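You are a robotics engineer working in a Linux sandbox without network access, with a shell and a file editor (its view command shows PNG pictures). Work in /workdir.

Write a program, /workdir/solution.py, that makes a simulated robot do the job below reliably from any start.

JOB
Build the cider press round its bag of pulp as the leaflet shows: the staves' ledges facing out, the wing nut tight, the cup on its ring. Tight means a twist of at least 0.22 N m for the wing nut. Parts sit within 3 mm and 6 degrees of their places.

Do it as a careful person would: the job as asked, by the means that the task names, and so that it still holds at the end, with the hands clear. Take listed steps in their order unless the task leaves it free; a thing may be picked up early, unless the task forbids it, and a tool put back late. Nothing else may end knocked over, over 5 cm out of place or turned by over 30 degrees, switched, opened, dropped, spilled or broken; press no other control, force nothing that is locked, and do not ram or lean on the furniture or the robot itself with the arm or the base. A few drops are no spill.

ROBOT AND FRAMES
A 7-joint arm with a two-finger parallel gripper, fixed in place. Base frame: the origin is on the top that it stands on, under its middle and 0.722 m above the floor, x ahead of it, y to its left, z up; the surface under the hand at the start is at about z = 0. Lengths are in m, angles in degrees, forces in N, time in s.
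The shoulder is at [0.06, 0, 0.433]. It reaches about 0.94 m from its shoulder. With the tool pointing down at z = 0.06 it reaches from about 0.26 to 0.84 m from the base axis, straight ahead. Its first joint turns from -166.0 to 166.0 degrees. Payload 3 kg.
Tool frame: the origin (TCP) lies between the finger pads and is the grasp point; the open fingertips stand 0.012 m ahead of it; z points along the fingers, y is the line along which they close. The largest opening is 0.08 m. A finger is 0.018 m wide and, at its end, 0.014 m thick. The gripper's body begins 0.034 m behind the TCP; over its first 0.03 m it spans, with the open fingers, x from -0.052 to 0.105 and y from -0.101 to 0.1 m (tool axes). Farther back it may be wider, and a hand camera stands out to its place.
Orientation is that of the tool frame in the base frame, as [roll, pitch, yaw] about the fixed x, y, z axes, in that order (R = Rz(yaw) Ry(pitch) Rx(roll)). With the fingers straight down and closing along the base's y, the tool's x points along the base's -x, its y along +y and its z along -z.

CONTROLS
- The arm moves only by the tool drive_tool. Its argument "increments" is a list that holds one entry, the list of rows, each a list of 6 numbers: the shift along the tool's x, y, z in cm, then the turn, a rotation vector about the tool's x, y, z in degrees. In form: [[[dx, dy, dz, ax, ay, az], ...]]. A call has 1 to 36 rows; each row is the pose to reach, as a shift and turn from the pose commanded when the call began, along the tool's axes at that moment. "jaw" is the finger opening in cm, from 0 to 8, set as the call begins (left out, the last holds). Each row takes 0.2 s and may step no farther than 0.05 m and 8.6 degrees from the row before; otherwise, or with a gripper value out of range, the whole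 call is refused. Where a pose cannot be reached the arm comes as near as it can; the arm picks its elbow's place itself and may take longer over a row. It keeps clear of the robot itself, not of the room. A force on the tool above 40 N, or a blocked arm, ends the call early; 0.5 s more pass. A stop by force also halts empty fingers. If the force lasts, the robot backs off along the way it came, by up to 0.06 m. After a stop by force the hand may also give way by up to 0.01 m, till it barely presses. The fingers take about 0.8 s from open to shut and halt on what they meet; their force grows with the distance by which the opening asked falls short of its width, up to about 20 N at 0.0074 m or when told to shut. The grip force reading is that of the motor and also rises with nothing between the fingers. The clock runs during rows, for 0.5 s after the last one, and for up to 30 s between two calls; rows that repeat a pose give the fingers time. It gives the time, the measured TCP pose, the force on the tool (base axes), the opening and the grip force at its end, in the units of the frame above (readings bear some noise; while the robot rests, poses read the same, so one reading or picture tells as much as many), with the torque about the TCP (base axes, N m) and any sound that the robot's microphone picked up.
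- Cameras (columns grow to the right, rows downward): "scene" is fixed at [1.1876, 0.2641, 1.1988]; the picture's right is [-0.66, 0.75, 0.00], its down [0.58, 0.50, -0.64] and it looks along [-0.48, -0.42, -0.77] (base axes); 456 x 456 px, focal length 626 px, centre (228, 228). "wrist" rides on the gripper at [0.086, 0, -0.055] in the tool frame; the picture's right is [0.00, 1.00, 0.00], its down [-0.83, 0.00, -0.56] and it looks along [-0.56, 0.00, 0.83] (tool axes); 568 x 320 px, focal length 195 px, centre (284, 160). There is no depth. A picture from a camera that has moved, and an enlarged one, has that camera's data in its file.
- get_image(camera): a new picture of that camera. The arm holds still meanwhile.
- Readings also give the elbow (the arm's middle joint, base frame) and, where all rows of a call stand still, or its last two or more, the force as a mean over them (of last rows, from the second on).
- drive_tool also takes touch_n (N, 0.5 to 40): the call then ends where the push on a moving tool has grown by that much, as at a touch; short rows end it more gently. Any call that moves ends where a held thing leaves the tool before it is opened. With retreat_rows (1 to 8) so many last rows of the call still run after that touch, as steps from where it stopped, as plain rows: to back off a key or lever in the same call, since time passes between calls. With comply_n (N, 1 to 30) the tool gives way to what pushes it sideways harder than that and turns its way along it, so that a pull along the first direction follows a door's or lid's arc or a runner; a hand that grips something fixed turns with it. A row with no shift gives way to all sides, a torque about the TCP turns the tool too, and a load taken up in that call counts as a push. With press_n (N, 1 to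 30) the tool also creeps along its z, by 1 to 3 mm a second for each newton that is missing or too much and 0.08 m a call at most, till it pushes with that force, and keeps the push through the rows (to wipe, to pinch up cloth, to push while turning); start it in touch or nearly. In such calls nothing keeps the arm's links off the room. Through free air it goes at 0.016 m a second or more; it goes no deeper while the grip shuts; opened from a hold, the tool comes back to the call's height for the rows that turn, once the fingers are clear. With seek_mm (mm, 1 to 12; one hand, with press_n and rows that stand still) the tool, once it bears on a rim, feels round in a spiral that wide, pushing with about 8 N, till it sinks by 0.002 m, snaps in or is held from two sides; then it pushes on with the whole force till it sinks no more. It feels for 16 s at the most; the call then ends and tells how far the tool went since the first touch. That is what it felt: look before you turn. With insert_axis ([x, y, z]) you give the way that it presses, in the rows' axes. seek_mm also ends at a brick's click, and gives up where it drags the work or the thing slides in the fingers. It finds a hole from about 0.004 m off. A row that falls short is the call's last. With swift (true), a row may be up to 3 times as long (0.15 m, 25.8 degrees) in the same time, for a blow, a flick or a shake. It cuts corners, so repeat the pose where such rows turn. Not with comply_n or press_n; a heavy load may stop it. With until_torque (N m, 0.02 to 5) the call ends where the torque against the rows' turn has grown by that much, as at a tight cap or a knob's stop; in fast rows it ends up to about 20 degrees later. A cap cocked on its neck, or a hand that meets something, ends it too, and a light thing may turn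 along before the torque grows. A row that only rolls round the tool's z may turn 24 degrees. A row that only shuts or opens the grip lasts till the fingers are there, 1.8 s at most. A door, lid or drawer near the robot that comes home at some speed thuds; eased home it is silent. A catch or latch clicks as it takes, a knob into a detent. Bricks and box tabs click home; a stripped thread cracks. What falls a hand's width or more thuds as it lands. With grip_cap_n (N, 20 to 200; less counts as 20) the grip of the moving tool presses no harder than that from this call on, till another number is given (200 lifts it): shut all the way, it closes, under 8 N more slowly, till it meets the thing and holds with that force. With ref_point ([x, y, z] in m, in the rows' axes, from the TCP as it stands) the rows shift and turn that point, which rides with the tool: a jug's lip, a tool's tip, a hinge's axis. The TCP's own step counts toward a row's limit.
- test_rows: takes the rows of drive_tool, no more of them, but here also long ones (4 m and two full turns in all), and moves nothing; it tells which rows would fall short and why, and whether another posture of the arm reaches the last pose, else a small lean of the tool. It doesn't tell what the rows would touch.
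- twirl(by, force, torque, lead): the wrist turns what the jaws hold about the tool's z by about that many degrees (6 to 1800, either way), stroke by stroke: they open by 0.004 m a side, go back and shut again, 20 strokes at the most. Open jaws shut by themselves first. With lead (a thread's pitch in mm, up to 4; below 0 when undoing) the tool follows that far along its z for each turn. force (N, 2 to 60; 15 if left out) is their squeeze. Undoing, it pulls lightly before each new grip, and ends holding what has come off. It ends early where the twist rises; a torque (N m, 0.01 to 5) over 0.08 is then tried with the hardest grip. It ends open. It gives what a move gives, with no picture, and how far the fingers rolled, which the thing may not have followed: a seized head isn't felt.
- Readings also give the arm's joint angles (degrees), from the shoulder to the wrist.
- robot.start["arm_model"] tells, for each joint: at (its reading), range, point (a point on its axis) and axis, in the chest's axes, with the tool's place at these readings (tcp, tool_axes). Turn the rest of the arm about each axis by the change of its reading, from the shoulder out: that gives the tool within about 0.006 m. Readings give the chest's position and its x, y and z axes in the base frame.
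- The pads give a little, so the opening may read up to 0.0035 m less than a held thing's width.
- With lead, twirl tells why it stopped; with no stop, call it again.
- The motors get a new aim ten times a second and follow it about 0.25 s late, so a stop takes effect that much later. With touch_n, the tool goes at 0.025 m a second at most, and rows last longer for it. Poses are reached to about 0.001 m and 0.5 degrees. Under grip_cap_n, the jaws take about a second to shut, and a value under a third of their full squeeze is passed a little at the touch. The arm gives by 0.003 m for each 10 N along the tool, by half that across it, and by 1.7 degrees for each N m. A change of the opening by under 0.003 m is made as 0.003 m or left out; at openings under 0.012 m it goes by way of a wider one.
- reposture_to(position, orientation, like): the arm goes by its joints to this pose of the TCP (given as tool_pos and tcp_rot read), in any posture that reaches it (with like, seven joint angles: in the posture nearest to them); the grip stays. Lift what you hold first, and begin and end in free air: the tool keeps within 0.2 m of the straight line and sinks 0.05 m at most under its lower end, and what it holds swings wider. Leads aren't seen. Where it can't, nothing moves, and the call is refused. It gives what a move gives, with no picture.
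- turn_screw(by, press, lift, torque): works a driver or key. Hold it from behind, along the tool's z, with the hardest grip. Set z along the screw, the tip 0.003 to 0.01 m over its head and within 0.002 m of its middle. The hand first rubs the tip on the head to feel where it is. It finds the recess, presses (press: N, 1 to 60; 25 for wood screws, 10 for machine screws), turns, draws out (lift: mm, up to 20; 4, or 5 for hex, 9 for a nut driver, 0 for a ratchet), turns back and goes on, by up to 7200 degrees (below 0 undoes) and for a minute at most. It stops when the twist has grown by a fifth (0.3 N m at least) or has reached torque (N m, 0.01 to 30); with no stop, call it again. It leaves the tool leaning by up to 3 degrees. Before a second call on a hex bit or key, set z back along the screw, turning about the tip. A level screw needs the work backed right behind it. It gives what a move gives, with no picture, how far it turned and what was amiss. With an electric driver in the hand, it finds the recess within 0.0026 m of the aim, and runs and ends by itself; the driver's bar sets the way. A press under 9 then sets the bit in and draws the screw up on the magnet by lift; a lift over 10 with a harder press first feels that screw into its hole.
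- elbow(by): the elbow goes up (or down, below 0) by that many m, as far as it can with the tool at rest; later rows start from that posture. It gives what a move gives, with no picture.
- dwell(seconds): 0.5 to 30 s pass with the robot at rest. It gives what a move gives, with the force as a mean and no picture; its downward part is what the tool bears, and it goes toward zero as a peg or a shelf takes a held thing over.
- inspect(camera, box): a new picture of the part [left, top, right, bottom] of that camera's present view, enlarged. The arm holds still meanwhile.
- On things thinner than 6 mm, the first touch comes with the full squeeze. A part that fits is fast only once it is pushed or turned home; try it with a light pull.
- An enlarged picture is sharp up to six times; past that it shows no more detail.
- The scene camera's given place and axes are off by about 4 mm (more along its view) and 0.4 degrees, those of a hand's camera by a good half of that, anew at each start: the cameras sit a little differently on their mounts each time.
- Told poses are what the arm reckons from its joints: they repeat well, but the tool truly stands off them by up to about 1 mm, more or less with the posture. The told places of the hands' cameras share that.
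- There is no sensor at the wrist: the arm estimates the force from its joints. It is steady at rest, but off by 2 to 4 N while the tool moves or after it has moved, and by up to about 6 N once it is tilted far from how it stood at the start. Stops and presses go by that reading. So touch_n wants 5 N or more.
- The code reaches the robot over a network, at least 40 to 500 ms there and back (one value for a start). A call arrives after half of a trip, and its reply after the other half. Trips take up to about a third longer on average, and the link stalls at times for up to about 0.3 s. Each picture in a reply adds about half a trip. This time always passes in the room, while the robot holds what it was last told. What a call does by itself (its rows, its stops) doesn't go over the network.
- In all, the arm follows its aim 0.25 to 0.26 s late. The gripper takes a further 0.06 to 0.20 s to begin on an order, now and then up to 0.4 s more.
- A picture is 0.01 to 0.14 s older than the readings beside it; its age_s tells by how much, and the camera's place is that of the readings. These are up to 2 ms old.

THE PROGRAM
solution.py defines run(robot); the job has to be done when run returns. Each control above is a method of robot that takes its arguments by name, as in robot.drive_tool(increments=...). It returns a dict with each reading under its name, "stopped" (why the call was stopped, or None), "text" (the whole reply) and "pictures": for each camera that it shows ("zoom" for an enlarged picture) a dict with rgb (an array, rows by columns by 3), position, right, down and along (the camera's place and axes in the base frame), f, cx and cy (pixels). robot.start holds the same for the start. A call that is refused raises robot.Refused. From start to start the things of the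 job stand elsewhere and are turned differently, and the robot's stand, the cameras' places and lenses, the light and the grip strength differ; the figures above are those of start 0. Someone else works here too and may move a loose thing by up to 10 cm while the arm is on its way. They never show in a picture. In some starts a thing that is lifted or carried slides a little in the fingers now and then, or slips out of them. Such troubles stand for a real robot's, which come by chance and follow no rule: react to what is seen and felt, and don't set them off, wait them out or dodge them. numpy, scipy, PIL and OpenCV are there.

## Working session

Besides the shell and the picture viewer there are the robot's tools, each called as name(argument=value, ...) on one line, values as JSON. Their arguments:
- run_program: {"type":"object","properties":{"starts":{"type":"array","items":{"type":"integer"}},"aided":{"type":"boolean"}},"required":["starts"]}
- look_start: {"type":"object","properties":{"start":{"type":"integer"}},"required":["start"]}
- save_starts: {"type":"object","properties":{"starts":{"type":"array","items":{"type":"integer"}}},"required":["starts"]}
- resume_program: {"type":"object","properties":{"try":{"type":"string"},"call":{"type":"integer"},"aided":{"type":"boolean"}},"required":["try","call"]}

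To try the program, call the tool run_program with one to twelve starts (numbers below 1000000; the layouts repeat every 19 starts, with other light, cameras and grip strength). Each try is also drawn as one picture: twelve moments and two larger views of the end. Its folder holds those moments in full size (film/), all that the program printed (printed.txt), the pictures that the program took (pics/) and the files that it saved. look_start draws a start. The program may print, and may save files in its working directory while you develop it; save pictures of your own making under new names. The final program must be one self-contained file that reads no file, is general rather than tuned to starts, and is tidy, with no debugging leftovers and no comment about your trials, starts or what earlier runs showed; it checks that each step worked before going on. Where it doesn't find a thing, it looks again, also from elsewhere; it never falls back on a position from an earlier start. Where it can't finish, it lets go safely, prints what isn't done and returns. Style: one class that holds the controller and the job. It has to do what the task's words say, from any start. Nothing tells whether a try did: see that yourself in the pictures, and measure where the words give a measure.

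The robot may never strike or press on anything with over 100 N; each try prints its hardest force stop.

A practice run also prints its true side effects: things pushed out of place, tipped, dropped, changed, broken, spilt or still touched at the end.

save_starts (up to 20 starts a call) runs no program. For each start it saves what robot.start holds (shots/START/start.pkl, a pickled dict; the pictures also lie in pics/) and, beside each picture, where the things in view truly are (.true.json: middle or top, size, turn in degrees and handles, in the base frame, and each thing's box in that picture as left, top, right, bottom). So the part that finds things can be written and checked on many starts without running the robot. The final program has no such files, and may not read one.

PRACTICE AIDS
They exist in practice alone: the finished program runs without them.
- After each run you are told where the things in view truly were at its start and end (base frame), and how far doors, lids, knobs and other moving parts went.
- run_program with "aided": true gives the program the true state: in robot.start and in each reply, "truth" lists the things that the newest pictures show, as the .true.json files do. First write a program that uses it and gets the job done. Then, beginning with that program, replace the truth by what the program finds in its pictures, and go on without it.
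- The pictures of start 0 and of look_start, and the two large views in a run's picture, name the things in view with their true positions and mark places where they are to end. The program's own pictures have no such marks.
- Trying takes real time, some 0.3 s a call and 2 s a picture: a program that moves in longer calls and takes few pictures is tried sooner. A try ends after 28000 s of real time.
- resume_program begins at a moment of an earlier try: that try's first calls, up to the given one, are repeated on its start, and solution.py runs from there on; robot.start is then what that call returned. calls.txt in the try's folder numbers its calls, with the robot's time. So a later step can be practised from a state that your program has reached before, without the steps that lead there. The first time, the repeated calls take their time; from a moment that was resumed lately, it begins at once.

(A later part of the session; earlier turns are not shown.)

```bash
cd /workdir; python3 - <<'EOF'
import glob,re,numpy as np
num=lambda s:[float(x) for x in re.findall(r'-?\d+\.?\d*(?:e-?\d+)?',s)]
out=[];W=[];free=[];adj=[]
for f in sorted(glob.glob('/workdir/runs/0[45]*_start*/log.txt')):
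    L=open(f).read().split('\n')
    N=[num(l) for l in L if l.startswith('    nudged')]; lag=[num(l)[0] for l in L if l.startswith('    lag')]
    if not N: continue
    g=np.median([num(l)[2] for l in L if l.startswith('  gripped')])
    w=[l for l in L if l.startswith('    wound')]; W+=[('True' in l) for l in w]; free+=[n[2] for n in N[:-2]]
    out.append((g,N[-1][2],lag[-1],N[-2][2] if len(N)>1 else 0,lag[-2]))
    i=[k for k,l in enumerate(L) if l.startswith('==') and ' slide ' in l]
    if i:
        s=[num(l)[:2] for l in L[i[0]:] if l.startswith('  in seat')]; adj.append([round(float(np.hypot(a-117,b)),1) for a,b in s][:3])
print('g,T,lag|prev:',' '.join('%.0f:%.2f/%.0f|%.2f/%.0f'%o for o in sorted(out)))
print('wound stops',sum(W),len(W),'free torque',np.percentile(free,[1,10,50,90,99]))
print(adj)
EOF
grep -n ' s drive_tool\| s inspect' runs/054_start169/calls.txt | tail -52 | head -22 | cut -d' ' -f2,4 | cut -c1-12 | tr '\n' ';'; echo; tail -34 runs/054_start169/calls.txt | cut -d' ' -f2,4 | cut -c1-11 | tr '\n' ';'
```

```text
g,T,lag|prev: 20:0.36/9|0.21/-0 20:0.19/22|-0.09/0 20:0.13/9|0.03/0 21:0.33/11|0.09/-0 22:0.34/28|0.53/0 22:0.19/17|0.17/0 22:0.08/29|0.21/0 23:0.03/36|0.38/3 23:0.18/21|0.13/-0 24:0.20/21|0.00/0 24:0.18/24|0.31/0 26:0.15/21|0.04/-0 26:0.34/23|0.18/0 27:0.09/34|0.30/5 27:0.48/9|0.16/0 28:0.33/24|0.22/1 29:0.08/35|0.58/3 30:0.35/13|0.26/0 30:0.14/17|0.28/0 31:0.11/35|0.60/1 31:0.25/13|0.13/-0 32:0.55/13|0.27/-0 32:0.34/20|0.44/0 33:0.16/36|0.62/1 34:-0.10/33|0.55/3 34:-0.35/35|0.31/4 34:0.95/11|0.45/0 36:0.70/14|0.04/-0 37:0.20/34|0.73/5 37:0.28/34|0.42/3 39:0.43/28|0.58/1 39:0.71/10|0.20/0 39:0.87/8|0.07/0 39:0.41/14|0.23/-0 40:0.03/27|0.59/-0 40:0.37/26|0.59/1 40:-0.04/29|0.91/6 41:0.36/8|0.13/-0 42:0.28/20|0.36/0 43:0.49/22|0.65/-0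 43:0.30/10|-0.13/0 43:0.52/21|0.76/-0 43:0.16/32|0.87/-0 43:0.32/29|0.88/-0 44:0.39/8|0.09/-0 44:-0.06/36|0.95/1 45:0.70/12|0.14/-0
wound stops 0 477 free torque [-0.22 -0.11  0.05  0.19  0.32]
[[1.9, 0.2], [0.5], [1.2], [1.0], [2.4, 0.5], [1.9, 1.7], [0.7], [1.5], [1.0], [1.2], [0.2], [0.7], [1.2], [0.6], [2.1, 0.6], [1.4], [1.1], [0.7], [1.4], [2.0, 1.4], [0.4], [1.7], [2.1, 0.8], [1.0], [0.8], [0.4], [1.3], [3.3, 0.8], [0.6], [1.6], [1.9, 1.4], [2.3, 0.1], [1.0], [2.0, 0.8], [1.7], [3.6, 0.9], [2.2, 1.0], [0.3], [0.9], [0.6], [2.7, 0.8], [0.6], [0.3]]
1912.3 inspe;1912.7 inspe;1914.2 drive;1916.8 drive;1918.1 drive;1919.6 drive;1920.7 drive;1922.3 drive;1923.9 drive;1926.4 drive;1926.8 inspe;1927.2 inspe;1928.7 drive;1932.2 drive;1933.5 drive;1934.7 drive;1935.8 drive;1937.8 drive;1939.3 drive;1943.1 drive;1943.3 inspe;1943.8 inspe;
1955.6 driv;1957.5 driv;1957.8 insp;1958.2 insp;1961.0 driv;1964.2 repo;1967.2 repo;1967.5 insp;1967.8 insp;1969.6 driv;1969.8 insp;1971.1 driv;1971.3 insp;1972.4 driv;1975.1 driv;1976.7 driv;1979.9 driv;1981.1 driv;1983.0 driv;1984.3 driv;1984.5 insp;1985.0 insp;1987.3 repo;1989.5 repo;1991.6 repo;1992.8 repo;1993.1 insp;1995.6 repo;1995.9 insp;1998.5 repo;1998.7 insp;2001.2 repo;2002.4 repo;2002.6 insp;
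```

```bash
cd /workdir; cat dev/p8_job.py
```

```text
    # ------------------------------------------------------------ finding and measuring

    def calibrate(self, things, spreads, views, reaches):
        """Fits the things together with the place of the camera on its mount."""
        for reach in reaches:
            error = settle_poses(things, spreads, views, self.others(*things), reach * MM, leeway(3, 3, 0.3, 0.3), JITTER)
            self.mount = self.mount @ twisted(np.eye(4), error)
            for view in views:
                view.pose = view.told @ self.mount

    def find_mat(self):
        """Surveys the table, more widely if need be, till the mat is found; the pictures that show it."""
        for scatter, margin in ((0, 0.19), (0.04, 0.5), (0.04, 2)):
            views = self.survey(scatter, margin)
            guess = guess_mat(views)
            mats = [make_thing("mat", guess @ turn(Z, yaw)) for yaw in (0, 180)]
            for mat in mats:
                search_pose(mat, views, self.things, leeway(8, 0, 0, 1), self.random)
                for reach in (0.012, 0.007):
                    settle_poses([mat], [leeway(6, 0, 0, 1)], views, self.things, reach, view_spread=leeway(2, 2, 0.2, 0.2))
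            mat = max(mats, key=lambda mat: edge_support(mat, views, self.things)[0])
            self.calibrate([mat], [leeway(4, 0, 0, 0.5)], views, (8, 5, 3))
            log("mat", len(views), mat.pose[:3, 3], bearing(mat.pose[:3, 0]), edge_support(mat, views, self.things), twist_between(np.eye(4), self.mount))
            if edge_support(mat, views, self.things)[0] > LIKELY:
                self.mat, self.things = mat, [*self.things, mat]
                return views
            self.mount = np.eye(4)
        raise Impasse("the mat was not found")

    def views_round(self, points, bearings, margin=0.01, distance=0.38):
        """Pictures of the points from several sides."""
        centre, views = points.mean(0), []
        for side in bearings:
            eyes = [centre + distance * unit(heading(side + aside) * slope + Z)
                    for slope in (0.6, 0.4) for aside in (0, -25, 25)]
            if self.face(centre, eyes, [0, -0.3, -0.3, -0.3, -0.6, -0.6]):
                views.append(self.snap(points, margin))
        return views

    def table_cells(self):
        return lattice(self.mat.pose @ shift(0, 0.12), 0.66, 0.38, CELL)

    def missing(self):
        counts = {name: count - sum(t.name == name for t in self.things) for name, (count, _) in PARTS.items()}
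        return {name: count for name, count in counts.items() if count}

    def take_stock(self):
        """Finds the mat, the stand and the parts, and calibrates the hand's camera on them."""
        self.move(shift(z=max(0, 0.38 - self.tool[2, 3])) @ self.aim)
        views = self.find_mat()
        for attempt in range(3):
            if self.missing():
                views = self.survey(0.04) if attempt else views
                self.things += find_parts(self.missing(), views, self.table_cells(), self.things, self.mat, self.random)
        self.stand = next((t for t in self.things if t.name == "stand"), None)
        if not self.stand:
            raise Impasse("the stand was not found")
        near = self.views_round(carry(self.stand.pose, TRAY[:-1]), (0, 90, 180, 270))
        self.calibrate([self.mat, self.stand], [leeway(2, 0, 0, 0.2), leeway(3, 2, 1, 1)], views + near, (5, 3, 2, 1.5))
        self.footing, self.stand.lost = self.stand.pose, edge_support(self.stand, near, self.others(self.stand))[0] < LIKELY
        log("stand", show(self.stand.pose), edge_support(self.stand, near, self.others(self.stand)), twist_between(np.eye(4), self.mount))
        for thing in self.loose():
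            grounded(refit(thing, views, self.things, leeway(1.5, 1, 1, 2), self.random), self.mat)
        for thing in self.loose():
            self.tell_ends(thing)
        self.things += [make_thing(name, NOWHERE) for name, count in self.missing().items() for _ in range(count)]

    def tell_ends(self, thing):
        """Looks at a lying stave from its sides, to tell its tongue from its foot."""
        if thing.name == "stave" and thing.pose[2, 2] < 0.97:
            along = bearing(thing.pose[:3, 2])
            views = self.views_round(corners_of(thing), (along + 90, along - 90), distance=0.27)
            if views:
                self.confirm(thing, views, 1.0)

    def loose(self):
        return [t for t in self.others() if t.name in PARTS and t is not self.stand and not t.seat]

    def confirm(self, thing, views=None, bias=1.3, within=0.012):
        """Measures a loose part, by default from where the hand is, and notes if it is not there."""
        views = views or [self.snap(corners_of(thing), 0.02)]
        fit = examine(thing, views, self.others(thing), self.mat, self.random, bias)
        log("  confirm", thing.name, show(fit.pose), "moved", gap(thing.pose, fit.pose), "support", fit.support, fit.evidence)
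        log_view("confirm", views[-1], [fit], self.others(thing))
        last, evidence = edge_support(fit, views[-1:], self.others(thing))
        moved = np.linalg.norm(middle_of(fit) - middle_of(thing))
        thing.lost = fit.support < LIKELY or last < 0.25 and evidence > 20 or moved > within
        thing.pose = thing.pose if thing.lost else fit.pose

    def look_round(self, views, skipped):
        """Checks that the loose parts near the camera, in wide pictures, are where they were."""
        for thing in self.loose():
            near = [v for v in views if gap(v.pose, thing.pose)[0] < 1.3 * MM * v.f and in_frame(v, corners_of(thing)).all()]
            if near and thing is not skipped and not thing.lost:
                fit = refit(make_thing(thing.name, thing.pose), near, self.others(thing), leeway(1.5, 0.3, 0.3, 2), self.random)
                log("    round", thing.name, thing.pose[:3, 3], gap(thing.pose, fit.pose), fit.support, fit.evidence)
                thing.lost = fit.evidence > 20 and fit.support < 0.15
                thing.pose = grounded(fit, self.mat).pose if fit.evidence > 20 and fit.support > SURE else thing.pose

    def put(self, thing, at):
        """Notes where a thing is; what sits on the stand goes with it."""
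        for rider in self.things:
            if rider.seat and thing is self.stand:
                rider.pose = at @ inverse(thing.pose) @ rider.pose
        thing.pose = at

    def occupant(self, seat):
        return next((t for t in self.things if t.seat is seat), None)

    def note_seat(self, part):
        """Notes in which seat, if in any, the part now sits as it should."""
        part.seat = None
        for seat in LEAFLET + BESIDE_RING * (not self.tight):
            if seat.name == part.name and not part.lost and not self.occupant(seat):
                errors = [misfit(seat, self.stand.pose @ place, part.pose) for place in (seat.pose, seat.ways[0][-1])]
                part.seat = seat if np.less(errors, (0.0025, 5)).all(1).any() else part.seat

    def astray(self, part, distance, degrees):
        return np.greater(misfit(part.seat, self.stand.pose @ part.seat.pose, part.pose), (distance, degrees)).any()

    def sightings(self, name, last):
        """Ever wider looks for a lost thing: pictures, cells, the height up to which it may lie, and likely poses."""
        for span, first in () if last is None else ((130, 45), (200, 0)):
            centre, guesses = pose(carry(last, SHAPES[name].centre) * (X + Y)), [last]
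            points = carry(centre, lathe((span, 20), sides=8) * MM)
            if gap(centre, self.stand.pose)[0] < 0.2:
                points = np.r_[points, carry(self.stand.pose, TRAY)]
                guesses = [last, *[self.stand.pose @ seat.pose for seat in LEAFLET if seat.name == name and not self.occupant(seat)]]
            guesses = [at @ turn(Z, a) for at in guesses for a in range(0, 180, 20 if name == "wing nut" else 180)]
            views = self.views_round(points, range(first, 360, 90), SHAPES[name].radius / 2, 0.42)
            yield views, lattice(centre, *[1.4 * span * MM] * 2, CELL), 0.245, guesses
        for _ in range(2):
            yield self.survey(0.04), self.table_cells(), 0.1, []

    def find_again(self, thing):
        """Looks for a lost thing round where it was, and then over the whole table; doubtful finds get a close look.

        Each time that it has to be looked for again without having been in the fingers, a find is trusted less.
        """
        thing.seat, best = None, []
        for views, cells, height, guesses in self.sightings(thing.name, thing.last if thing.pose is NOWHERE else thing.pose):
            self.look_round(views, thing)
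            known = [t for t in self.others(thing) if not t.lost and not (t.seat and thing is self.stand)]
            fits = find_lost(thing.name, guesses, views, cells, height, known, self.mat, self.random)
            log("  search", thing.name, len(views), [(show(t.pose), t.support) for t in fits])
            log_views("search", views, fits, known)
            for fit in list(fits):
                if not best_apart(fits, 1, CERTAIN):
                    views = self.views_round(corners_of(fit), range(20, 360, 90), 0.025, 0.3)
                    cells = lattice(pose(middle_of(fit) * (X + Y)), *[fit.shape.radius + 0.04] * 2, CELL)
                    fits = [t for t in fits if t is not fit]
                    fits += find_lost(fit.name, [fit.pose], views, cells, middle_of(fit)[2] + 0.07, known, self.mat, self.random)
                    log("  close look", thing.name, len(views), [(show(t.pose), t.support) for t in fits])
                    log_views("close", views, best_apart(fits, 1, 0), known)
            best = best_apart(best + fits, 1, (LIKELY + SURE) / 2)
            if best_apart(best, 1, SURE + thing.doubt):
                break
        if not best:
            raise Impasse(f"a {thing.name} is not to be found")
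        self.put(thing, best[0].pose)
        thing.lost, thing.doubt = False, thing.doubt + 0.1
        self.footing = thing.pose if thing is self.stand else self.footing
        self.tell_ends(thing)
        self.note_seat(thing)

    def measure_stand(self, across=1.0):
        """Fits the stand, with all that is on it, to a picture from the arm's present posture.

        One picture tells little of its tilt and height: they are kept from when it was seen from all sides.
        From low down the camera sees the board edge-on, which tells nothing.
        """
        if (self.tool @ CAMERA)[2, 3] < 0.08:
            return
        view = self.snap(carry(self.stand.pose, TRAY) if self.tool[2, 3] > 0.15 else corners_of(self.stand))
        tray = shift(z=0.07)
        slid = twist_between(self.footing @ tray, self.stand.pose @ tray) * (1, 1, 0, 0, 0, 1)
        guess, others = twisted(self.footing @ tray, slid) @ inverse(tray), [t for t in self.things if t is not self.stand]
        fit = refit(make_thing("stand", guess), [view], others, leeway(across, 0.5, 0.05, across / 3), self.random)
        if fit.evidence < 25:
            return
        if fit.support < SURE:
            turned = [refit(make_thing("stand", guess @ turn(Z, yaw)), [view], others, leeway(4, 0.7, 0.2, 1.5), self.random)
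                      for yaw in (0, -4, 4, -8, 8)]
            log("  stand wide", fit.support, [t.support for t in turned])
            fit = max([fit, *turned], key=lambda t: t.support + 0.08 * (t is fit))
        log("  stand moved", 1000 * twist_between(self.stand.pose, fit.pose), "support", fit.support, fit.evidence)
        log_view("stand", view, [fit], self.others(self.stand))
        if fit.support < POSSIBLE:
            self.stand.lost = True
            raise Mishap("the stand was not where it had been")
        self.put(self.stand, fit.pose)

    def measure_held(self):
        """Measures how the part lies in the fingers; it must not have slid since this was last known.

        One picture tells depth poorly, so the hold that the part was taken in stands till it is clearly beaten.
        """
        part, before = self.held, self.hold
        part.pose = self.tool @ before
        view, fits = self.snap(corners_of(part)), []
        sag = unit(-view.tool[2, :3] * (X + Z) + 0.01 * Z) * MM
        slips = [pose(distance * sag) for distance in (9, 17, 25, 33)] + [turn(Y, a) for a in (-15, 15, -30, 30)]
        trials = [(self.known_hold, 0.25, 0.3, 0.11), (before, 1.5, 2.5, 0.05), (before, 4, 6, 0), (before, 9, 13, 0)]
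        for hold, slide, swivel, credit in trials + [(slip @ before, 4, 6, -0.04) for slip in slips]:
            spread = leeway_in_hand(view.tool, (view.tool @ hold)[:3, 3], slide, swivel)
            fits.append(refit(make_thing(part.name, view.tool @ hold), [view], self.others(), spread, self.random))
            fits[-1].credit = credit
            if len(fits) > 1 and max(t.support for t in fits) > CERTAIN:
                break
        fit = max(fits, key=lambda t: t.support + t.credit)
        log("  held", part.name, "change", 1000 * twist_between(inverse(self.hold), inverse(fit.pose) @ view.tool), "support", [t.support for t in fits], fit.evidence, self.width)
        log_view("held", view, [fit], self.others())
        part.pose, self.hold = fit.pose, inverse(view.tool) @ fit.pose
        self.known_hold = self.known_hold if fit is fits[0] else self.hold
        if np.greater(gap(inverse(before), inverse(self.hold)), (0.003, 4)).any():
            raise Mishap(f"the {part.name} slid in the fingers")

    # ------------------------------------------------------------ taking and putting

    def feel(self, target, stride=0.001, force=6):
        """Moves gently toward the target till something is touched; how far short of it the tool stopped."""
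        self.move(target, stride=stride, touch_n=force)
        log("  feel", self.stopped, "short", 1000 * (self.tool[:3, 3] - target[:3, 3]), "force", self.force)
        return gap(self.tool, target)[0]

    def approach(self, thing, tool, opening, joints):
        """Brings the hand close to a pose at a loose part; that pose, as the part is then seen to lie."""
        planned = thing.pose
        self.jaws(opening)
        self.travel(joints)
        self.look_round([self.snap()], thing)
        views = []
        for back, within in ((0.04, 0.012), (0.02, 0.004)):
            views.append(self.snap(corners_of(thing), 0.02))
            self.confirm(thing, views, within=within)
            if any(t.lost for t in self.things) or gap(planned, thing.pose)[1] > 20:
                raise Mishap("a part was not where it had been")
            target = thing.pose @ inverse(planned) @ tool
            if self.hand_room(target, opening, self.clutter(thing), 70) < 0.5 * MM:
                raise Mishap(f"the hand has too little room at a {thing.name}")
            self.above = target @ shift(z=-gap(self.above, target)[0])
            self.move(*[self.above] * (back > 0.03), target @ shift(z=-back), stride=0.015)
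< truncated lines 245-396 >
... wary, aside = False, 0, 0, np.zeros(3)
        for _ in range(70):
            self.move(*self.rolls(STROKE[0] - self.joints[6]), swing=8)
            self.above, expected = self.aim, inverse(self.stand.pose) @ nut.pose
            self.measure_placed(nut, [make_thing(nut.name, nut.pose @ turn(Z, a)) for a in range(0, 180, 15)], 1.7, 6)
            self.check_seat(nut)
            seen = inverse(self.stand.pose) @ nut.pose
            low, lag = seen[2, 3] < NUT_LOW, (bearing(seen[:3, 0]) - bearing(expected[:3, 0])) % 180
            stalls = stalls + 1 if driven and 6 < lag < 160 else 0
            log("    lag", (lag + 20) % 180 - 20, low, stalls, wary)
            if stalls > (0 if low else 1):
                self.tight = True
                return
            tool = min((nut.pose @ turn(Z, a) @ grip.pose for a in (0, 180)), key=lambda t: gap(t, self.aim)[1])
            tool = tool @ pose(aside.clip(-1.5, 1.5) * MM)
            self.jaws(0.04)
            self.move(tool @ shift(z=-0.03), tool @ shift(z=-0.008), stride=0.008)
            if self.feel(tool, 0.003, 8) > 0.003:
                raise Mishap("the fingers met something on their way to the wing nut")
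            aside += 0.15 * Y * self.jaws(0).clip(-3, 3)
            tool, driven = self.tool, abs(self.width - grip.width) < 0.004
            if driven and (low or stalls or wary):
                self.move(self.aim @ turn(Z, 36), swing=20)
                log("    nudged", self.torque, self.width)
            elif driven:
                self.wind()
            driven, wary = driven and not self.stopped, 3 if self.stopped else max(wary - 1, 0)
            nut.pose = self.tool @ inverse(tool) @ nut.pose
            aside += 0.08 * X * self.jaws(0.04).clip(-4, 4)
            log("    aside", aside)
            self.move(self.aim @ shift(z=-0.03), stride=0.008)
        raise Impasse("the wing nut does not come tight")

    def measure_placed(self, part, guesses, across=1.5, yaw=2):
        """Measures a part that was put on the press. The ring round the cup tells best where the stand is under that."""
        self.measure_stand()
        view = self.snap(corners_of(part))
        slid = [make_thing(part.name, guesses[0].pose @ shift(x * MM)) for x in (-9, -6, -3, 3, 6, 9) if part.name == "block"]
        fits = [refit(t, [view], self.others(part), leeway(across, 1, 0.7, yaw), self.random) for t in guesses + slid]
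        fit = max(fits, key=lambda t: t.support * (1 if t is not fits[0] else 1.1 if slid else 1.5))
        if fit.support < SURE:
            wide = refit(make_thing(part.name, fit.pose), [view], self.others(part), leeway(4, 2, 0.7, yaw), self.random)
            fit = wide if wide.support > fit.support + 0.15 else fit
        log_view("seat", view, [fit], self.others(part))
        part.pose, part.lost = fit.pose, fit.support < 0.3 and fit.evidence > 10
        if part.name == "cup" and not part.lost:
            place = self.stand.pose @ LEAFLET[-1].pose
            ring = make_thing("ring", place @ shift(z=(inverse(place) @ part.pose)[2, 3]))
            refit(ring, [view], self.others(self.stand), leeway(2.5, 0, 0, 0), self.random)
            log("  ring", 1000 * (ring.pose - place)[:3, 3], ring.support, ring.evidence)
            if ring.support > SURE and ring.evidence > 15:
                self.put(self.stand, pose((ring.pose - place)[:3, 3]) @ self.stand.pose)
        log("  in seat", show(inverse(self.stand.pose) @ fit.pose), [t.support for t in fits], fit.evidence)

    def check_seat(self, part):
        self.note_seat(part)
        if not part.seat:
            part.lost = True
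            raise Mishap(f"a {part.name} does not sit as it should")

    def level_shift(self, part, start, end):
        """The shift along the stand's board that takes the part's middle from one pose to another."""
        axes = self.stand.pose[:3, :2]
        return axes @ axes.T @ (carry(end, part.shape.centre) - carry(start, part.shape.centre))

    def adjust(self, part, place, tool, drop, most=0.012):
        """Grips a part again as the hand left it at that pose, and slides it to its place, till it is seen to be there."""
        for attempt in range(3):
            error = np.linalg.norm(self.level_shift(part, part.pose, self.stand.pose @ place))
            if part.lost or not (1.3 + 0.25 * attempt) * MM < error < most or angle(part.pose[:3, 2], self.stand.pose[:3, 2]) > 4:
                return
            tool = pose(self.level_shift(part, tool @ self.hold, part.pose)) @ tool
            self.move(tool @ shift(z=-0.03))
            if self.feel(tool, 0.003, 8) > 0.003:
                self.move(self.above)
                return
            self.jaws(0)
            centred = pose(tool[:3, 1] * (inverse(tool) @ self.tool)[1, 3]) @ part.pose
            self.held, self.hold = part, inverse(self.tool) @ centred
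            for _ in range(2):
                step = self.level_shift(part, self.tool @ self.hold, self.stand.pose @ place)
                if np.linalg.norm(step) > 0.5 * MM and not self.stopped:
                    self.feel(pose(step) @ self.aim, max(0.001, np.linalg.norm(step) / 11), 8)
            tool = self.aim
            self.release(drop)
            self.measure_placed(part, [make_thing(part.name, part.pose)])

    def deliver(self, goal, seat):
        """Puts the held part in its seat or, if that is not the goal or can't be done now, on a free spot."""
        part = self.held
        drop = self.plan_drop(goal, seat)
        if not drop and self.shunned:
            raise Impasse(f"there is nowhere to put the {part.name} down")
        if not drop:
            self.lay_down()
            return
        log("  drop", "seat" if drop.goal.seat else "stage", "caution", self.caution, "room", drop.room, drop.joints[1].round())
        self.travel(drop.joints[-1])
        self.measure_held()
        if not drop.goal.seat:
            self.set_down(drop)
            return
        way = [inverse(self.stand.pose) @ at for at in drop.way]
        self.measure_stand(1.5)
        self.move(self.over(way[0]))
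        self.start_nut(way[1:]) if seat.name == "wing nut" else self.insert(way[1:])
        tool = self.aim
        self.release(drop)
        self.measure_placed(part, [*likenesses(make_thing(part.name, part.pose)), make_thing(part.name, self.stand.pose @ way[-1])])
        if part.name in ("hoop", "half plate", "block", "cup"):
            self.adjust(part, way[-1], tool, drop)
        self.check_seat(part)

    def check_blocks(self, blocks):
        for block in blocks:
            self.measure_placed(block, [make_thing("block", at) for at in (block.pose, self.stand.pose @ block.seat.pose)])
            self.check_seat(block)

    def squeeze(self, blocks):
        """Pushes the two blocks together to their places, with a finger on the outer side of each."""
        clutter, opening, self.caution = self.clutter(*blocks), 0.076, 0.6
        tools = [self.stand.pose @ shift(z=0.196) @ turn(Z, yaw) @ turn(Y, lean) for yaw in (0, 180) for lean in range(140, 221, 10)]
        self.jaws(opening)
        place = inverse(self.stand.pose) @ self.hover([t for t in tools if self.hand_room(t, opening, clutter, 70) > 0.003], clutter)
        self.check_blocks(blocks)
        for back in (0.035, 0.018):
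            self.measure_stand()
            self.move(self.stand.pose @ place @ shift(z=-back), stride=0.008)
        if self.feel(self.stand.pose @ place, 0.002, 8) > 0.003:
            raise Mishap("the fingers met something on their way to the blocks")
        self.jaws(0.0565)
        log("  squeezed", self.width, self.force, self.reply["grip_force"])
        self.jaws(opening)
        self.move(self.aim @ shift(z=-0.03), self.above, stride=0.012)
        self.check_blocks(blocks)
        if any(self.astray(block, 0.0025, 5) for block in blocks):
            raise Mishap("the blocks did not close up")

    # ------------------------------------------------------------ the job

    def draw_back(self):
        """Takes the hand back into free air."""
        if self.held:
            self.jaws(0)
        if self.above is not None and gap(self.aim, self.above)[0] > 0.002:
            self.move(self.above, stride=0.01, touch_n=15)

    def recover(self):
        """Draws the hand back and finds again whatever was lost from sight or from the fingers."""
        self.draw_back()
        for thing in self.others() * 2:
            if thing.lost:
                self.find_again(thing)

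    def candidates(self, name, last):
        """The loose parts of that name: the one last moved, then those farthest from the robot."""
        return sorted((t for t in self.loose() if t.name == name),
                      key=lambda t: (not (last and t is last.thing), -np.linalg.norm(t.pose[:2, 3])))

    def fill(self, seat):
        """Brings a part to that seat, in as many moves and attempts as it takes."""
        move, self.shunned, setbacks = None, [], 0
        for _ in range(24):
            try:
                self.recover()
                if not self.held and not self.occupant(seat):
                    move, setbacks = self.plan(self.candidates(seat.name, move), seat, move), 0
                    log_move(self, move, seat)
                    move.do(move)
                if self.held:
                    self.deliver(move.goal if setbacks < 4 else None, seat)
                if self.occupant(seat) and seat.name == "wing nut" and not self.tight:
                    self.tighten(self.occupant(seat))
                if self.occupant(seat):
                    return
            except (Mishap, ValueError, self.robot.Refused) as mishap:
                print(f"Setback: {mishap}.")
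                log_trace(mishap)
                setbacks += 1
                if move and move.goal and not self.held and not move.thing.lost:
                    self.shunned.append(move.thing.pose @ move.grip.pose)
            except Impasse:
                if not self.shunned:
                    raise
                self.shunned = []
        raise Impasse(f"no {seat.name} could be brought to its place")

    def close_up(self, seats):
        """The blocks are set down wide, to leave room for a finger between them; this brings them to their places."""
        for _ in range(4):
            for seat in seats:
                self.fill(seat)
            try:
                return self.squeeze([self.occupant(seat) for seat in seats])
            except (Mishap, Impasse, self.robot.Refused) as mishap:
                print(f"Setback: {mishap}.")

    def stand_by(self, cup):
        """Stands the cup beside its ring, so that its step is short: parts under a tight nut may creep meanwhile."""
        slides = [self.plan_slide(self.stand.pose @ spot.pose, self.clutter(cup)) for spot in BESIDE_RING]
        costs = [slide.cost + slide.grip.cost if slide else np.inf for slide in slides]
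        try:
            if any(slides):
                self.fill(BESIDE_RING[np.argmin(costs)])
        except Impasse as reason:
            print(f"Setback: {reason}.")

    def slide_home(self, cup):
        """Slides the cup onto its ring, if it stands beside it."""
        slide, cup.seat = cup.seat and self.plan_slide(cup.pose, self.clutter(cup)), None
        try:
            if slide:
                log("== %.0f" % self.reply["time"], "slide", show(slide.grip.pose), slide.opening, slide.joints[-1].round())
                tool = self.approach(cup, cup.pose @ slide.grip.pose, slide.opening, slide.joints[-1])
                self.grip, self.hold = slide.grip, inverse(slide.grip.pose)
                self.measure_stand()
                self.adjust(cup, LEAFLET[-1].pose, tool, slide, 0.07)
                self.check_seat(cup)
        except (Mishap, self.robot.Refused) as mishap:
            print(f"Setback: {mishap}.")

    def inspect_press(self):
        """Measures all parts against the stand from four sides, and notes those that do not sit as they should.

        Only the cup can still be put right: the others are clamped by the nut.
        """
        views = self.views_round(carry(self.stand.pose, np.r_[TRAY, [(0.145, 0, 0.02)]]), range(0, 360, 90), distance=0.3)
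        stand = refit(make_thing("stand", self.stand.pose), views, self.others(self.stand), leeway(1.5, 1, 0.2, 0.5), self.random)
        self.put(self.stand, stand.pose)
        for view in views:
            seen = refit(make_thing("stand", stand.pose), [view], self.others(self.stand), leeway(3, 1, 0.3, 0.5), self.random)
            view.pose = stand.pose @ inverse(seen.pose) @ view.pose if seen.support > SURE else view.pose
        for part in [t for t in self.things if t.seat]:
            refit(part, views, self.others(part), leeway(2.2, 1, 0.7, 3), self.random)
            log("  final", part.name, show(inverse(self.stand.pose) @ part.pose), misfit(part.seat, self.stand.pose @ part.seat.pose, part.pose), part.support, part.evidence)
            if part.evidence > 40 and (part.support < 0.15 or self.astray(part, 0.003, 6)):
                part.seat, part.lost = None, part.name == "cup"
        log_views("final", views, [t for t in self.things if t.seat], self.things)

    def build(self):
        self.take_stock()
        cup = next(t for t in self.things if t.name == "cup")
        for seat in LEAFLET:
            if seat.name == "disc":
                self.close_up([other for other in LEAFLET if other.name == "block"])
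            elif seat.name == "wing nut":
                self.stand_by(cup)
            elif seat.name == "cup":
                self.slide_home(cup)
            self.fill(seat)
            log_state(self)
        self.inspect_press()
        self.fill(LEAFLET[-1])

    def let_go(self):
        """Sets down what is still in the fingers, on a free spot or else right under them, and draws back."""
        for attempt in range(4):
            try:
                self.draw_back()
                if self.held and attempt < 2:
                    self.deliver(None, next(seat for seat in LEAFLET if seat.name == self.held.name))
                elif self.held:
                    self.lay_down()
                return
            except Exception as reason:
                print(f"Setback: {reason}.")
                log_trace(reason)

    def work(self):
        """Does the job, ends with the hand empty and clear, and tells what is not done."""
        try:
            self.build()
        except Exception as reason:
            print(f"Stopped: {reason}.")
            log_trace(reason)
        self.let_go()
        missing = [f"{seat.name} not in its place" for seat in LEAFLET if not self.occupant(seat)]
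        missing += ["wing nut not tight"] * (not self.tight)
        print("Not done: " + ", ".join(missing) + "." if missing else "The press is built and its wing nut is tight.")
        log_state(self)
        log_truth(self)


def run(robot):
    CiderPress(robot).work()
```

```bash
cd /workdir; cat dev/p6_control.py
```

```text
# ---------------------------------------------------------------- the controller and the job

RUN_UP = np.array([1.5, 1.5, 5]) * MM
PECKS = [(0, 0), (0, 0), (1.2, 0), (-1.2, 0), (0, 1), (0, -1), (2.4, 0), (-2.4, 0), (1.2, 1), (-1.2, -1), (1.2, -1), (-1.2, 1)]
PITCH, STROKE, NUT_LOW = 1.6 * MM, (-80, 100), 207.5 * MM
Mishap, Impasse = InterruptedError, LookupError


class CiderPress:
    """Drives the robot through the leaflet's steps."""

    def __init__(self, robot):
        self.robot = robot
        self.random = np.random.default_rng(0)
        self.limits = np.array(robot.start["arm_model"]["range"]).T
        self.mount = np.eye(4)
        self.things = [make_thing("pedestal", np.eye(4))]
        self.focal = robot.start["pictures"]["wrist"]["f"]
        self.caution, self.shunned, self.tight = 1.0, [], False
        self.mat = self.stand = self.footing = None
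        self.held = self.hold = self.known_hold = self.grip = None
        self.note(robot.start)
        self.aim = self.above = self.tool

    # ------------------------------------------------------------ moving

    def note(self, reply):
        self.tool = pose(reply["tool_pos"], Rotation.from_euler("xyz", reply["tcp_rot"], degrees=True).as_matrix())
        self.joints = np.array(reply["joint angles"])
        self.force, self.width, self.stopped = np.array(reply["ft_force"]), reply["width"], reply["stopped"]
        log_stop(self, reply)
        if self.held and self.width < max(self.grip.width - 0.005, 0.3 * self.grip.width):
            part, self.held, self.aim = self.held, None, self.tool
            part.pose, part.last, part.lost = NOWHERE, self.tool @ self.hold, True
            raise Mishap(f"the {part.name} slipped out of the fingers")

    def rows(self, poses):
        twists = [twist_between(np.eye(4), inverse(self.aim) @ p) for p in poses]
        return [[np.r_[100 * t[:3], np.degrees(t[3:])].round(4).tolist() for t in twists]]

    def move(self, *targets, stride=0.025, swing=7.0, rest=0, **options):
        """Moves the tool in straight lines. Only a move that feels its way (options) may be stopped."""
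        poses = [self.aim]
        for target in targets:
            start = poses[-1]
            distance, degrees = gap(start, target)
            count = int(max(distance / stride, degrees / swing)) + 1
            poses += [twisted(start, twist_between(start, target) * (k + 1) / count) for k in range(count)]
        poses = poses[1:] + poses[-1:] * rest
        while poses:
            part, poses = poses[:36], poses[36:]
            self.note(self.robot.drive_tool(increments=self.rows(part), **options))
            distance, degrees = gap(self.tool, part[-1])
            if self.stopped or distance > 0.008 or degrees > 4:
                self.aim = self.tool
                if options:
                    return
                self.shunned.append(poses[-1] if poses else part[-1])
                raise Mishap(f"the hand did not get where it was to go: {self.stopped}")
            self.aim = part[-1]

    def jaws(self, opening):
        """Sets the fingers' opening; by how much that changed the force, along the tool's axes."""
        force = self.force
        self.move(self.aim, jaw=round(100 * min(opening, 0.08), 3))
        return (self.force - force) @ self.tool[:3, :3]

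    def travel(self, joints):
        """Takes the arm to that posture through free air, by a new route whenever it ends a stage in another posture."""
        clutter, target = self.clutter(), link_poses(joints)[7]
        for _ in range(8):
            route = self.route(self.joints, joints, clutter)
            if route is None:
                break
            if all(map(self.swing_to, route)) or np.less(gap(self.aim, target), (0.002, 1)).all():
                return
        self.shunned.append(target)
        raise Mishap("no free way for the arm")

    def swing_to(self, joints, splits=2):
        """Goes to the posture by the joints, in stages where the tool's path would bulge or sag; whether it ended so."""
        line = np.linspace(self.joints, joints, 9)
        places, stage = link_poses(line)[:, 7, :3, 3], max(line[[4, 3, 5]], key=lambda posture: min(abs(posture[1]), 8))
        bulge = np.linalg.norm(places - np.linspace(places[0], places[-1], 9), axis=1).max()
        if bulge > 0.14 or places[:, 2].min() < places[[0, -1], 2].min() - 0.03:
            return self.swing_to(stage, splits) and self.swing_to(joints, splits)
        target = link_poses(joints)[7]
        angles, self.above = Rotation.from_matrix(target[:3, :3]).as_euler("xyz", degrees=True), None
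        try:
            self.note(self.robot.reposture_to(position=target[:3, 3].tolist(), orientation=angles.tolist(), like=joints.tolist()))
        except self.robot.Refused:
            log("refused", self.joints, joints, splits)
            if splits:
                return self.swing_to(stage, splits - 1) and self.swing_to(joints, splits - 1)
            self.move(*link_poses(line)[1:, 7], stride=0.015, swing=5)
        log_swing(self, joints)
        arrived = not self.stopped and gap(self.tool, target)[0] < 0.01
        self.aim = self.above = target if arrived else self.tool
        if not arrived:
            self.shunned.append(target)
            raise Mishap(f"the arm was stopped on its way: {self.stopped}")
        return np.abs(self.joints - joints).max() < 8

    # ------------------------------------------------------------ room for the arm and the hand

    def others(self, *skipped):
        return [t for t in self.things if t is not self.held and not any(t is s for s in skipped)]

    def clutter(self, *skipped):
        return make_clutter(self.others(*skipped))

    def floor(self, points):
        """Height up to which the room under the points counts as taken."""
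        return ground(self.mat, points, 0.004) if self.mat else np.full(points.shape[:-1], 0.29)

    def room(self, centres, sizes, clutter):
        """The least free space round a set of balls (..., ball, 3)."""
        above = centres[..., 2] - self.floor(centres)
        return (np.minimum(clutter.tree.query(centres, distance_upper_bound=0.15)[0], above) - sizes).min(-1)

    def arm_room(self, joints, clutter):
        """Free space round the arm's links, and between the hand and the arm."""
        frames = link_poses(joints)
        balls = arm_balls(frames)
        hand = np.einsum("nij,kj->nki", frames[:, 7, :3, :3], HAND_BALLS[:, :3]) + frames[:, None, 7, :3, 3]
        outer, sizes = np.concatenate([balls[:, 10:], hand], 1), np.r_[BALL_SIZE[10:], HAND_BALLS[:, 3]]
        column = np.clip(outer[..., 2:], 0.1, SHOULDER[2]) * Z + SHOULDER * (X + Y)
        girth = np.interp(outer[..., 2], (0.12, 0.2), (0.078, 0.06))
        to_column = (np.linalg.norm(outer - column, axis=2) - girth - sizes).min(1)
        to_arm = np.linalg.norm(outer[:, :, None] - balls[:, None, :4], axis=3) - BALL_SIZE[:4] - sizes[:, None]
        to_wrist = np.linalg.norm(hand[:, :, None] - balls[:, None, 7:11], axis=3) - BALL_SIZE[7:11] - HAND_BALLS[:, 3:]
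        to_itself = np.minimum(to_column, to_arm.min((1, 2))) - 0.014 * self.caution
        return np.minimum.reduce([self.room(balls, BALL_SIZE, clutter), to_itself, to_wrist.min((1, 2)) + 0.02])

    def air(self, tools, clutter):
        """Free space round the hand, and what it carries, at tool poses on its way."""
        balls = HAND_BALLS
        if self.held:
            points = carry(self.hold, self.held.shape.marks)
            balls = np.r_[balls, np.c_[points, np.full(len(points), 0.006)]]
        centres = np.einsum("nij,kj->nki", tools[:, :3, :3], balls[:, :3]) + tools[:, None, :3, 3]
        return self.room(centres, balls[:, 3], clutter)

    def hand_room(self, tool, opening, clutter, sweep=0):
        """Free space round the hand's true shape, up to 0.02 m. The fingertips may go near the ground."""
        hand = hand_shape(round(opening / MM), sweep)
        corners = carry(tool, hand.corners)
        height = corners[:, 2] - self.floor(corners)
        least = min(0.02, np.where(hand.corners[:, 2] > 0, 8 * (height - 0.7 * MM), height).min())
        return least if least < 0 else clearance(hand, tool, clutter, least)

    def strain(self, joints):
        """How awkward postures are: near the joints' ends, stretched, with the elbow aside or right over the shoulder."""
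        spare = np.minimum(joints - self.limits[0], self.limits[1] - joints)
        return (np.sum(np.maximum(1 - spare / 25, 0) ** 2, -1) + np.maximum(1 - joints[..., 3] / 55, 0) ** 2 * 3
                + (np.maximum(joints[..., 3] - 152, 0) / 8) ** 2 + (joints[..., 2] / 110) ** 2 + (joints[..., 4] / 200) ** 2
                + np.maximum(1 - np.abs(joints[..., 1]) / 6, 0))

    def postures(self, *tools):
        """The rows of postures that take the tool through those poses, the easiest first."""
        joints = np.stack([solve_arm(tool, ROLLS).reshape(-1, 7) for tool in tools], 1)
        valid = ((joints > self.limits[0] + 4) & (joints < self.limits[1] - 4)).all((1, 2)) & (joints[..., 3] > 36).all(1)
        joints = joints[valid & (np.abs(np.diff(joints, axis=1)) < 50).all((1, 2))]
        return joints[np.argsort(self.strain(joints).max(1))]

    def freedom(self, joints, clutter):
        """Free space round the arm, the hand and its load in each posture."""
        return np.minimum(self.air(link_poses(joints)[:, 7], clutter), self.arm_room(joints, clutter) + 0.012)

    def free_stretch(self, start, end, ends, clutter):
        """How far a line of postures keeps its height and its distance, or at least gains them near the route's ends."""
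        joints = np.linspace(start, end, int(np.abs(end - start).max() / 2) + 3)
        places = link_poses(joints)[:, 7, :3, 3]
        gone = np.linalg.norm(places[:, None] - ends.places, axis=2)
        needed = np.minimum(ends.margin, (ends.freedom - 0.003 + 0.1 * gone).min(1))
        lowest = np.minimum(0.18, (ends.places[:, 2] - 0.01 + 0.3 * gone).min(1))
        blocked = np.flatnonzero((self.freedom(joints, clutter) < needed) | (places[:, 2] < lowest))
        return joints[max(blocked[0] - 3, 0)] if len(blocked) else end

    def raised(self, joints, height, scatter=0.0):
        """The posture most like that one with the tool higher up and nearer to a handy reach; the tool leans if it must."""
        tool = link_poses(joints)[7]
        out = (tool[:3, 3] - SHOULDER) * (X + Y)
        step = np.clip(0.45 - np.linalg.norm(out), -height, height) * unit(out) / 2 + self.random.normal(height * Z, scatter)
        options = self.postures(pose(step) @ tool)[:, 0]
        costs = np.abs(options - joints).max(1) + 10 * self.strain(options)
        if costs.min(initial=np.inf) < 75:
            return options[costs.argmin()]
        rates = link_poses(joints + np.eye(7)[:4])[:, 7, :3, 3] - tool[:3, 3]
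        return np.clip(joints + np.r_[np.linalg.lstsq(rates.T, step, 0.1)[0], 0, 0, 0], *(self.limits + DETOUR_MARGINS))

    def route(self, start, end, clutter):
        """The postures by which to go to the end: by way of raised ones, or else as two trees of them find."""
        both = np.array([start, end])
        ends = Record(places=link_poses(both)[:, 7, :3, 3], freedom=self.freedom(both, clutter))
        trees = [[start]], [[end]]

        def grow(tree, aim):
            path = min(tree, key=lambda path: np.linalg.norm((path[-1] - aim) * JOINT_WEIGHTS))
            tree.append([*path, self.free_stretch(path[-1], aim, ends, clutter)])
            return tree[-1][-1]

        for attempt in range(400):
            side, ends.margin = attempt % 2, np.interp(attempt, (40, 250), (0.022, 0.011))
            if attempt < 7 or attempt % 6 < 2:
                aim = self.raised(both[side], 0.07 * (1 + (attempt - 1) // 2 % 3), 0.06 * (attempt > 6)) if attempt else start
            else:
                near = trees[side][self.random.integers(len(trees[side]))][-1]
                toward = (both[1 - side] - near) * self.random.random((16, 7)) + self.random.normal(0, 30, (16, 7))
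                aims = np.clip(near + toward * self.random.uniform(0.2, 1), *(self.limits + DETOUR_MARGINS))
                aim = aims[np.argmax(np.minimum(self.freedom(aims, clutter), 0.07))]
            aim = grow(trees[side], aim)
            if grow(trees[1 - side], aim) is aim:
                path, route = [*trees[0][-1], *trees[1][-1][-2::-1]], []
                while len(path) > 1:
                    path = path[next((k for k in range(len(path) - 1, 1, -1)
                                      if self.free_stretch(path[0], path[k], ends, clutter) is path[k]), 1):]
                    route.append(path[0])
                return route
        return None

    # ------------------------------------------------------------ looking

    def snap(self, points=None, margin=0.01):
        """A picture by the hand's camera, enlarged to the points, or to all above the fingers."""
        box_ = np.array([93, 0, 475, 215])
        if points is not None:
            camera = Record(pose=self.tool @ CAMERA @ self.mount, f=self.focal, centre=WRIST_SIZE / 2)
            pixels = project(camera, points)
            pad = margin * camera.f / np.linalg.norm(points - camera.pose[:3, 3], axis=1).min()
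            low, high = np.clip([pixels.min(0) - pad, pixels.max(0) + pad], 0, WRIST_SIZE)
            half = WRIST_SIZE * np.clip(((high - low) / WRIST_SIZE).max(), 1 / 6, 1) / 2
            middle = np.clip((low + high) / 2, half, WRIST_SIZE - half)
            box_ = np.r_[middle - half, middle + half]
        picture = self.robot.inspect(camera="wrist", box=np.round(box_).astype(int).tolist())["pictures"]["zoom"]
        view = make_view(picture, self.mount)
        self.aim = self.tool = view.tool = view.told @ inverse(CAMERA)
        view.blockers = [Record(shape=finger_shape(round(self.width / MM)), pose=view.tool)]
        return view

    def face(self, point, eyes, merit=None):
        """Takes the camera to the best of the eyes that it can reach, looking at the point."""
        clutter, options = self.clutter(), []
        for k, eye in enumerate(eyes):
            along = unit(point - eye)
            side = unit(np.cross(along, [0.6, 0.8, 0.01]))
            frame = pose(eye, np.c_[side, np.cross(along, side), along])
            tools = np.array([frame @ turn(Z, roll) @ inverse(SIGHT) for roll in range(0, 360, 30)])
            for tool in tools[self.air(tools, clutter) > 0.02]:
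                joints = self.postures(tool)[:12, 0]
                if len(joints):
                    cost = self.strain(joints) + np.abs(joints - self.joints).max(1) / 70
                    options.append((cost.min() - (0 if merit is None else merit[k]), joints[cost.argmin()]))
        for _, joints in sorted(options, key=lambda option: option[0])[:40]:
            if self.arm_room(joints[None], clutter)[0] > 0.02 and self.route(self.joints, joints, clutter):
                try:
                    self.travel(joints)
                    return True
                except Mishap as mishap:
                    print(f"Setback: {mishap}.")
        return False

    def survey_spots(self, margin):
        """Points of the table to look at: those within the margin of the mat, as found or as the scene camera shows it."""
        spots = np.array([(x, y, 0) for x in np.arange(-0.3, 0.95, 0.2) for y in np.arange(-0.9, 0.95, 0.2)])
        spots = spots[(outreach(spots) > 0.13) & (outreach(spots) < 0.9)]
        cells = lattice(shift(0.35), 0.85, 1.2, 0.01)
        green = ground(self.mat, cells) if self.mat else greenness([make_view(self.robot.start["pictures"]["scene"])], cells)
        green = cv2.morphologyEx(np.uint8((green > 0) & (outreach(cells) < 1.05)), cv2.MORPH_OPEN, np.ones((5, 5)))
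        return spots[cKDTree(cells[green > 0]).query(spots)[0] < margin] if green.sum() > 1000 else spots

    def survey(self, scatter=0.0, margin=0.19):
        """Pictures of the whole table from above."""
        views, spots = [], [spot + self.random.normal(0, scatter, 3) * (X + Y) for spot in self.survey_spots(margin)]
        while spots:
            here = (self.tool @ CAMERA)[:3, 3]
            spot = spots.pop(int(np.argmin([np.linalg.norm((s - here)[:2]) + 0.3 * np.radians(bearing(s - SHOULDER))
                                            for s in spots])))
            outward = unit((spot - SHOULDER) * (X + Y))
            aside = np.array([0, -0.1, 0.1, -0.2, 0.2, 0.3])
            if self.face(spot, [spot + 0.45 * Z + a * outward for a in aside], -6 * np.abs(aside)):
                views.append(self.snap())
        return views
```

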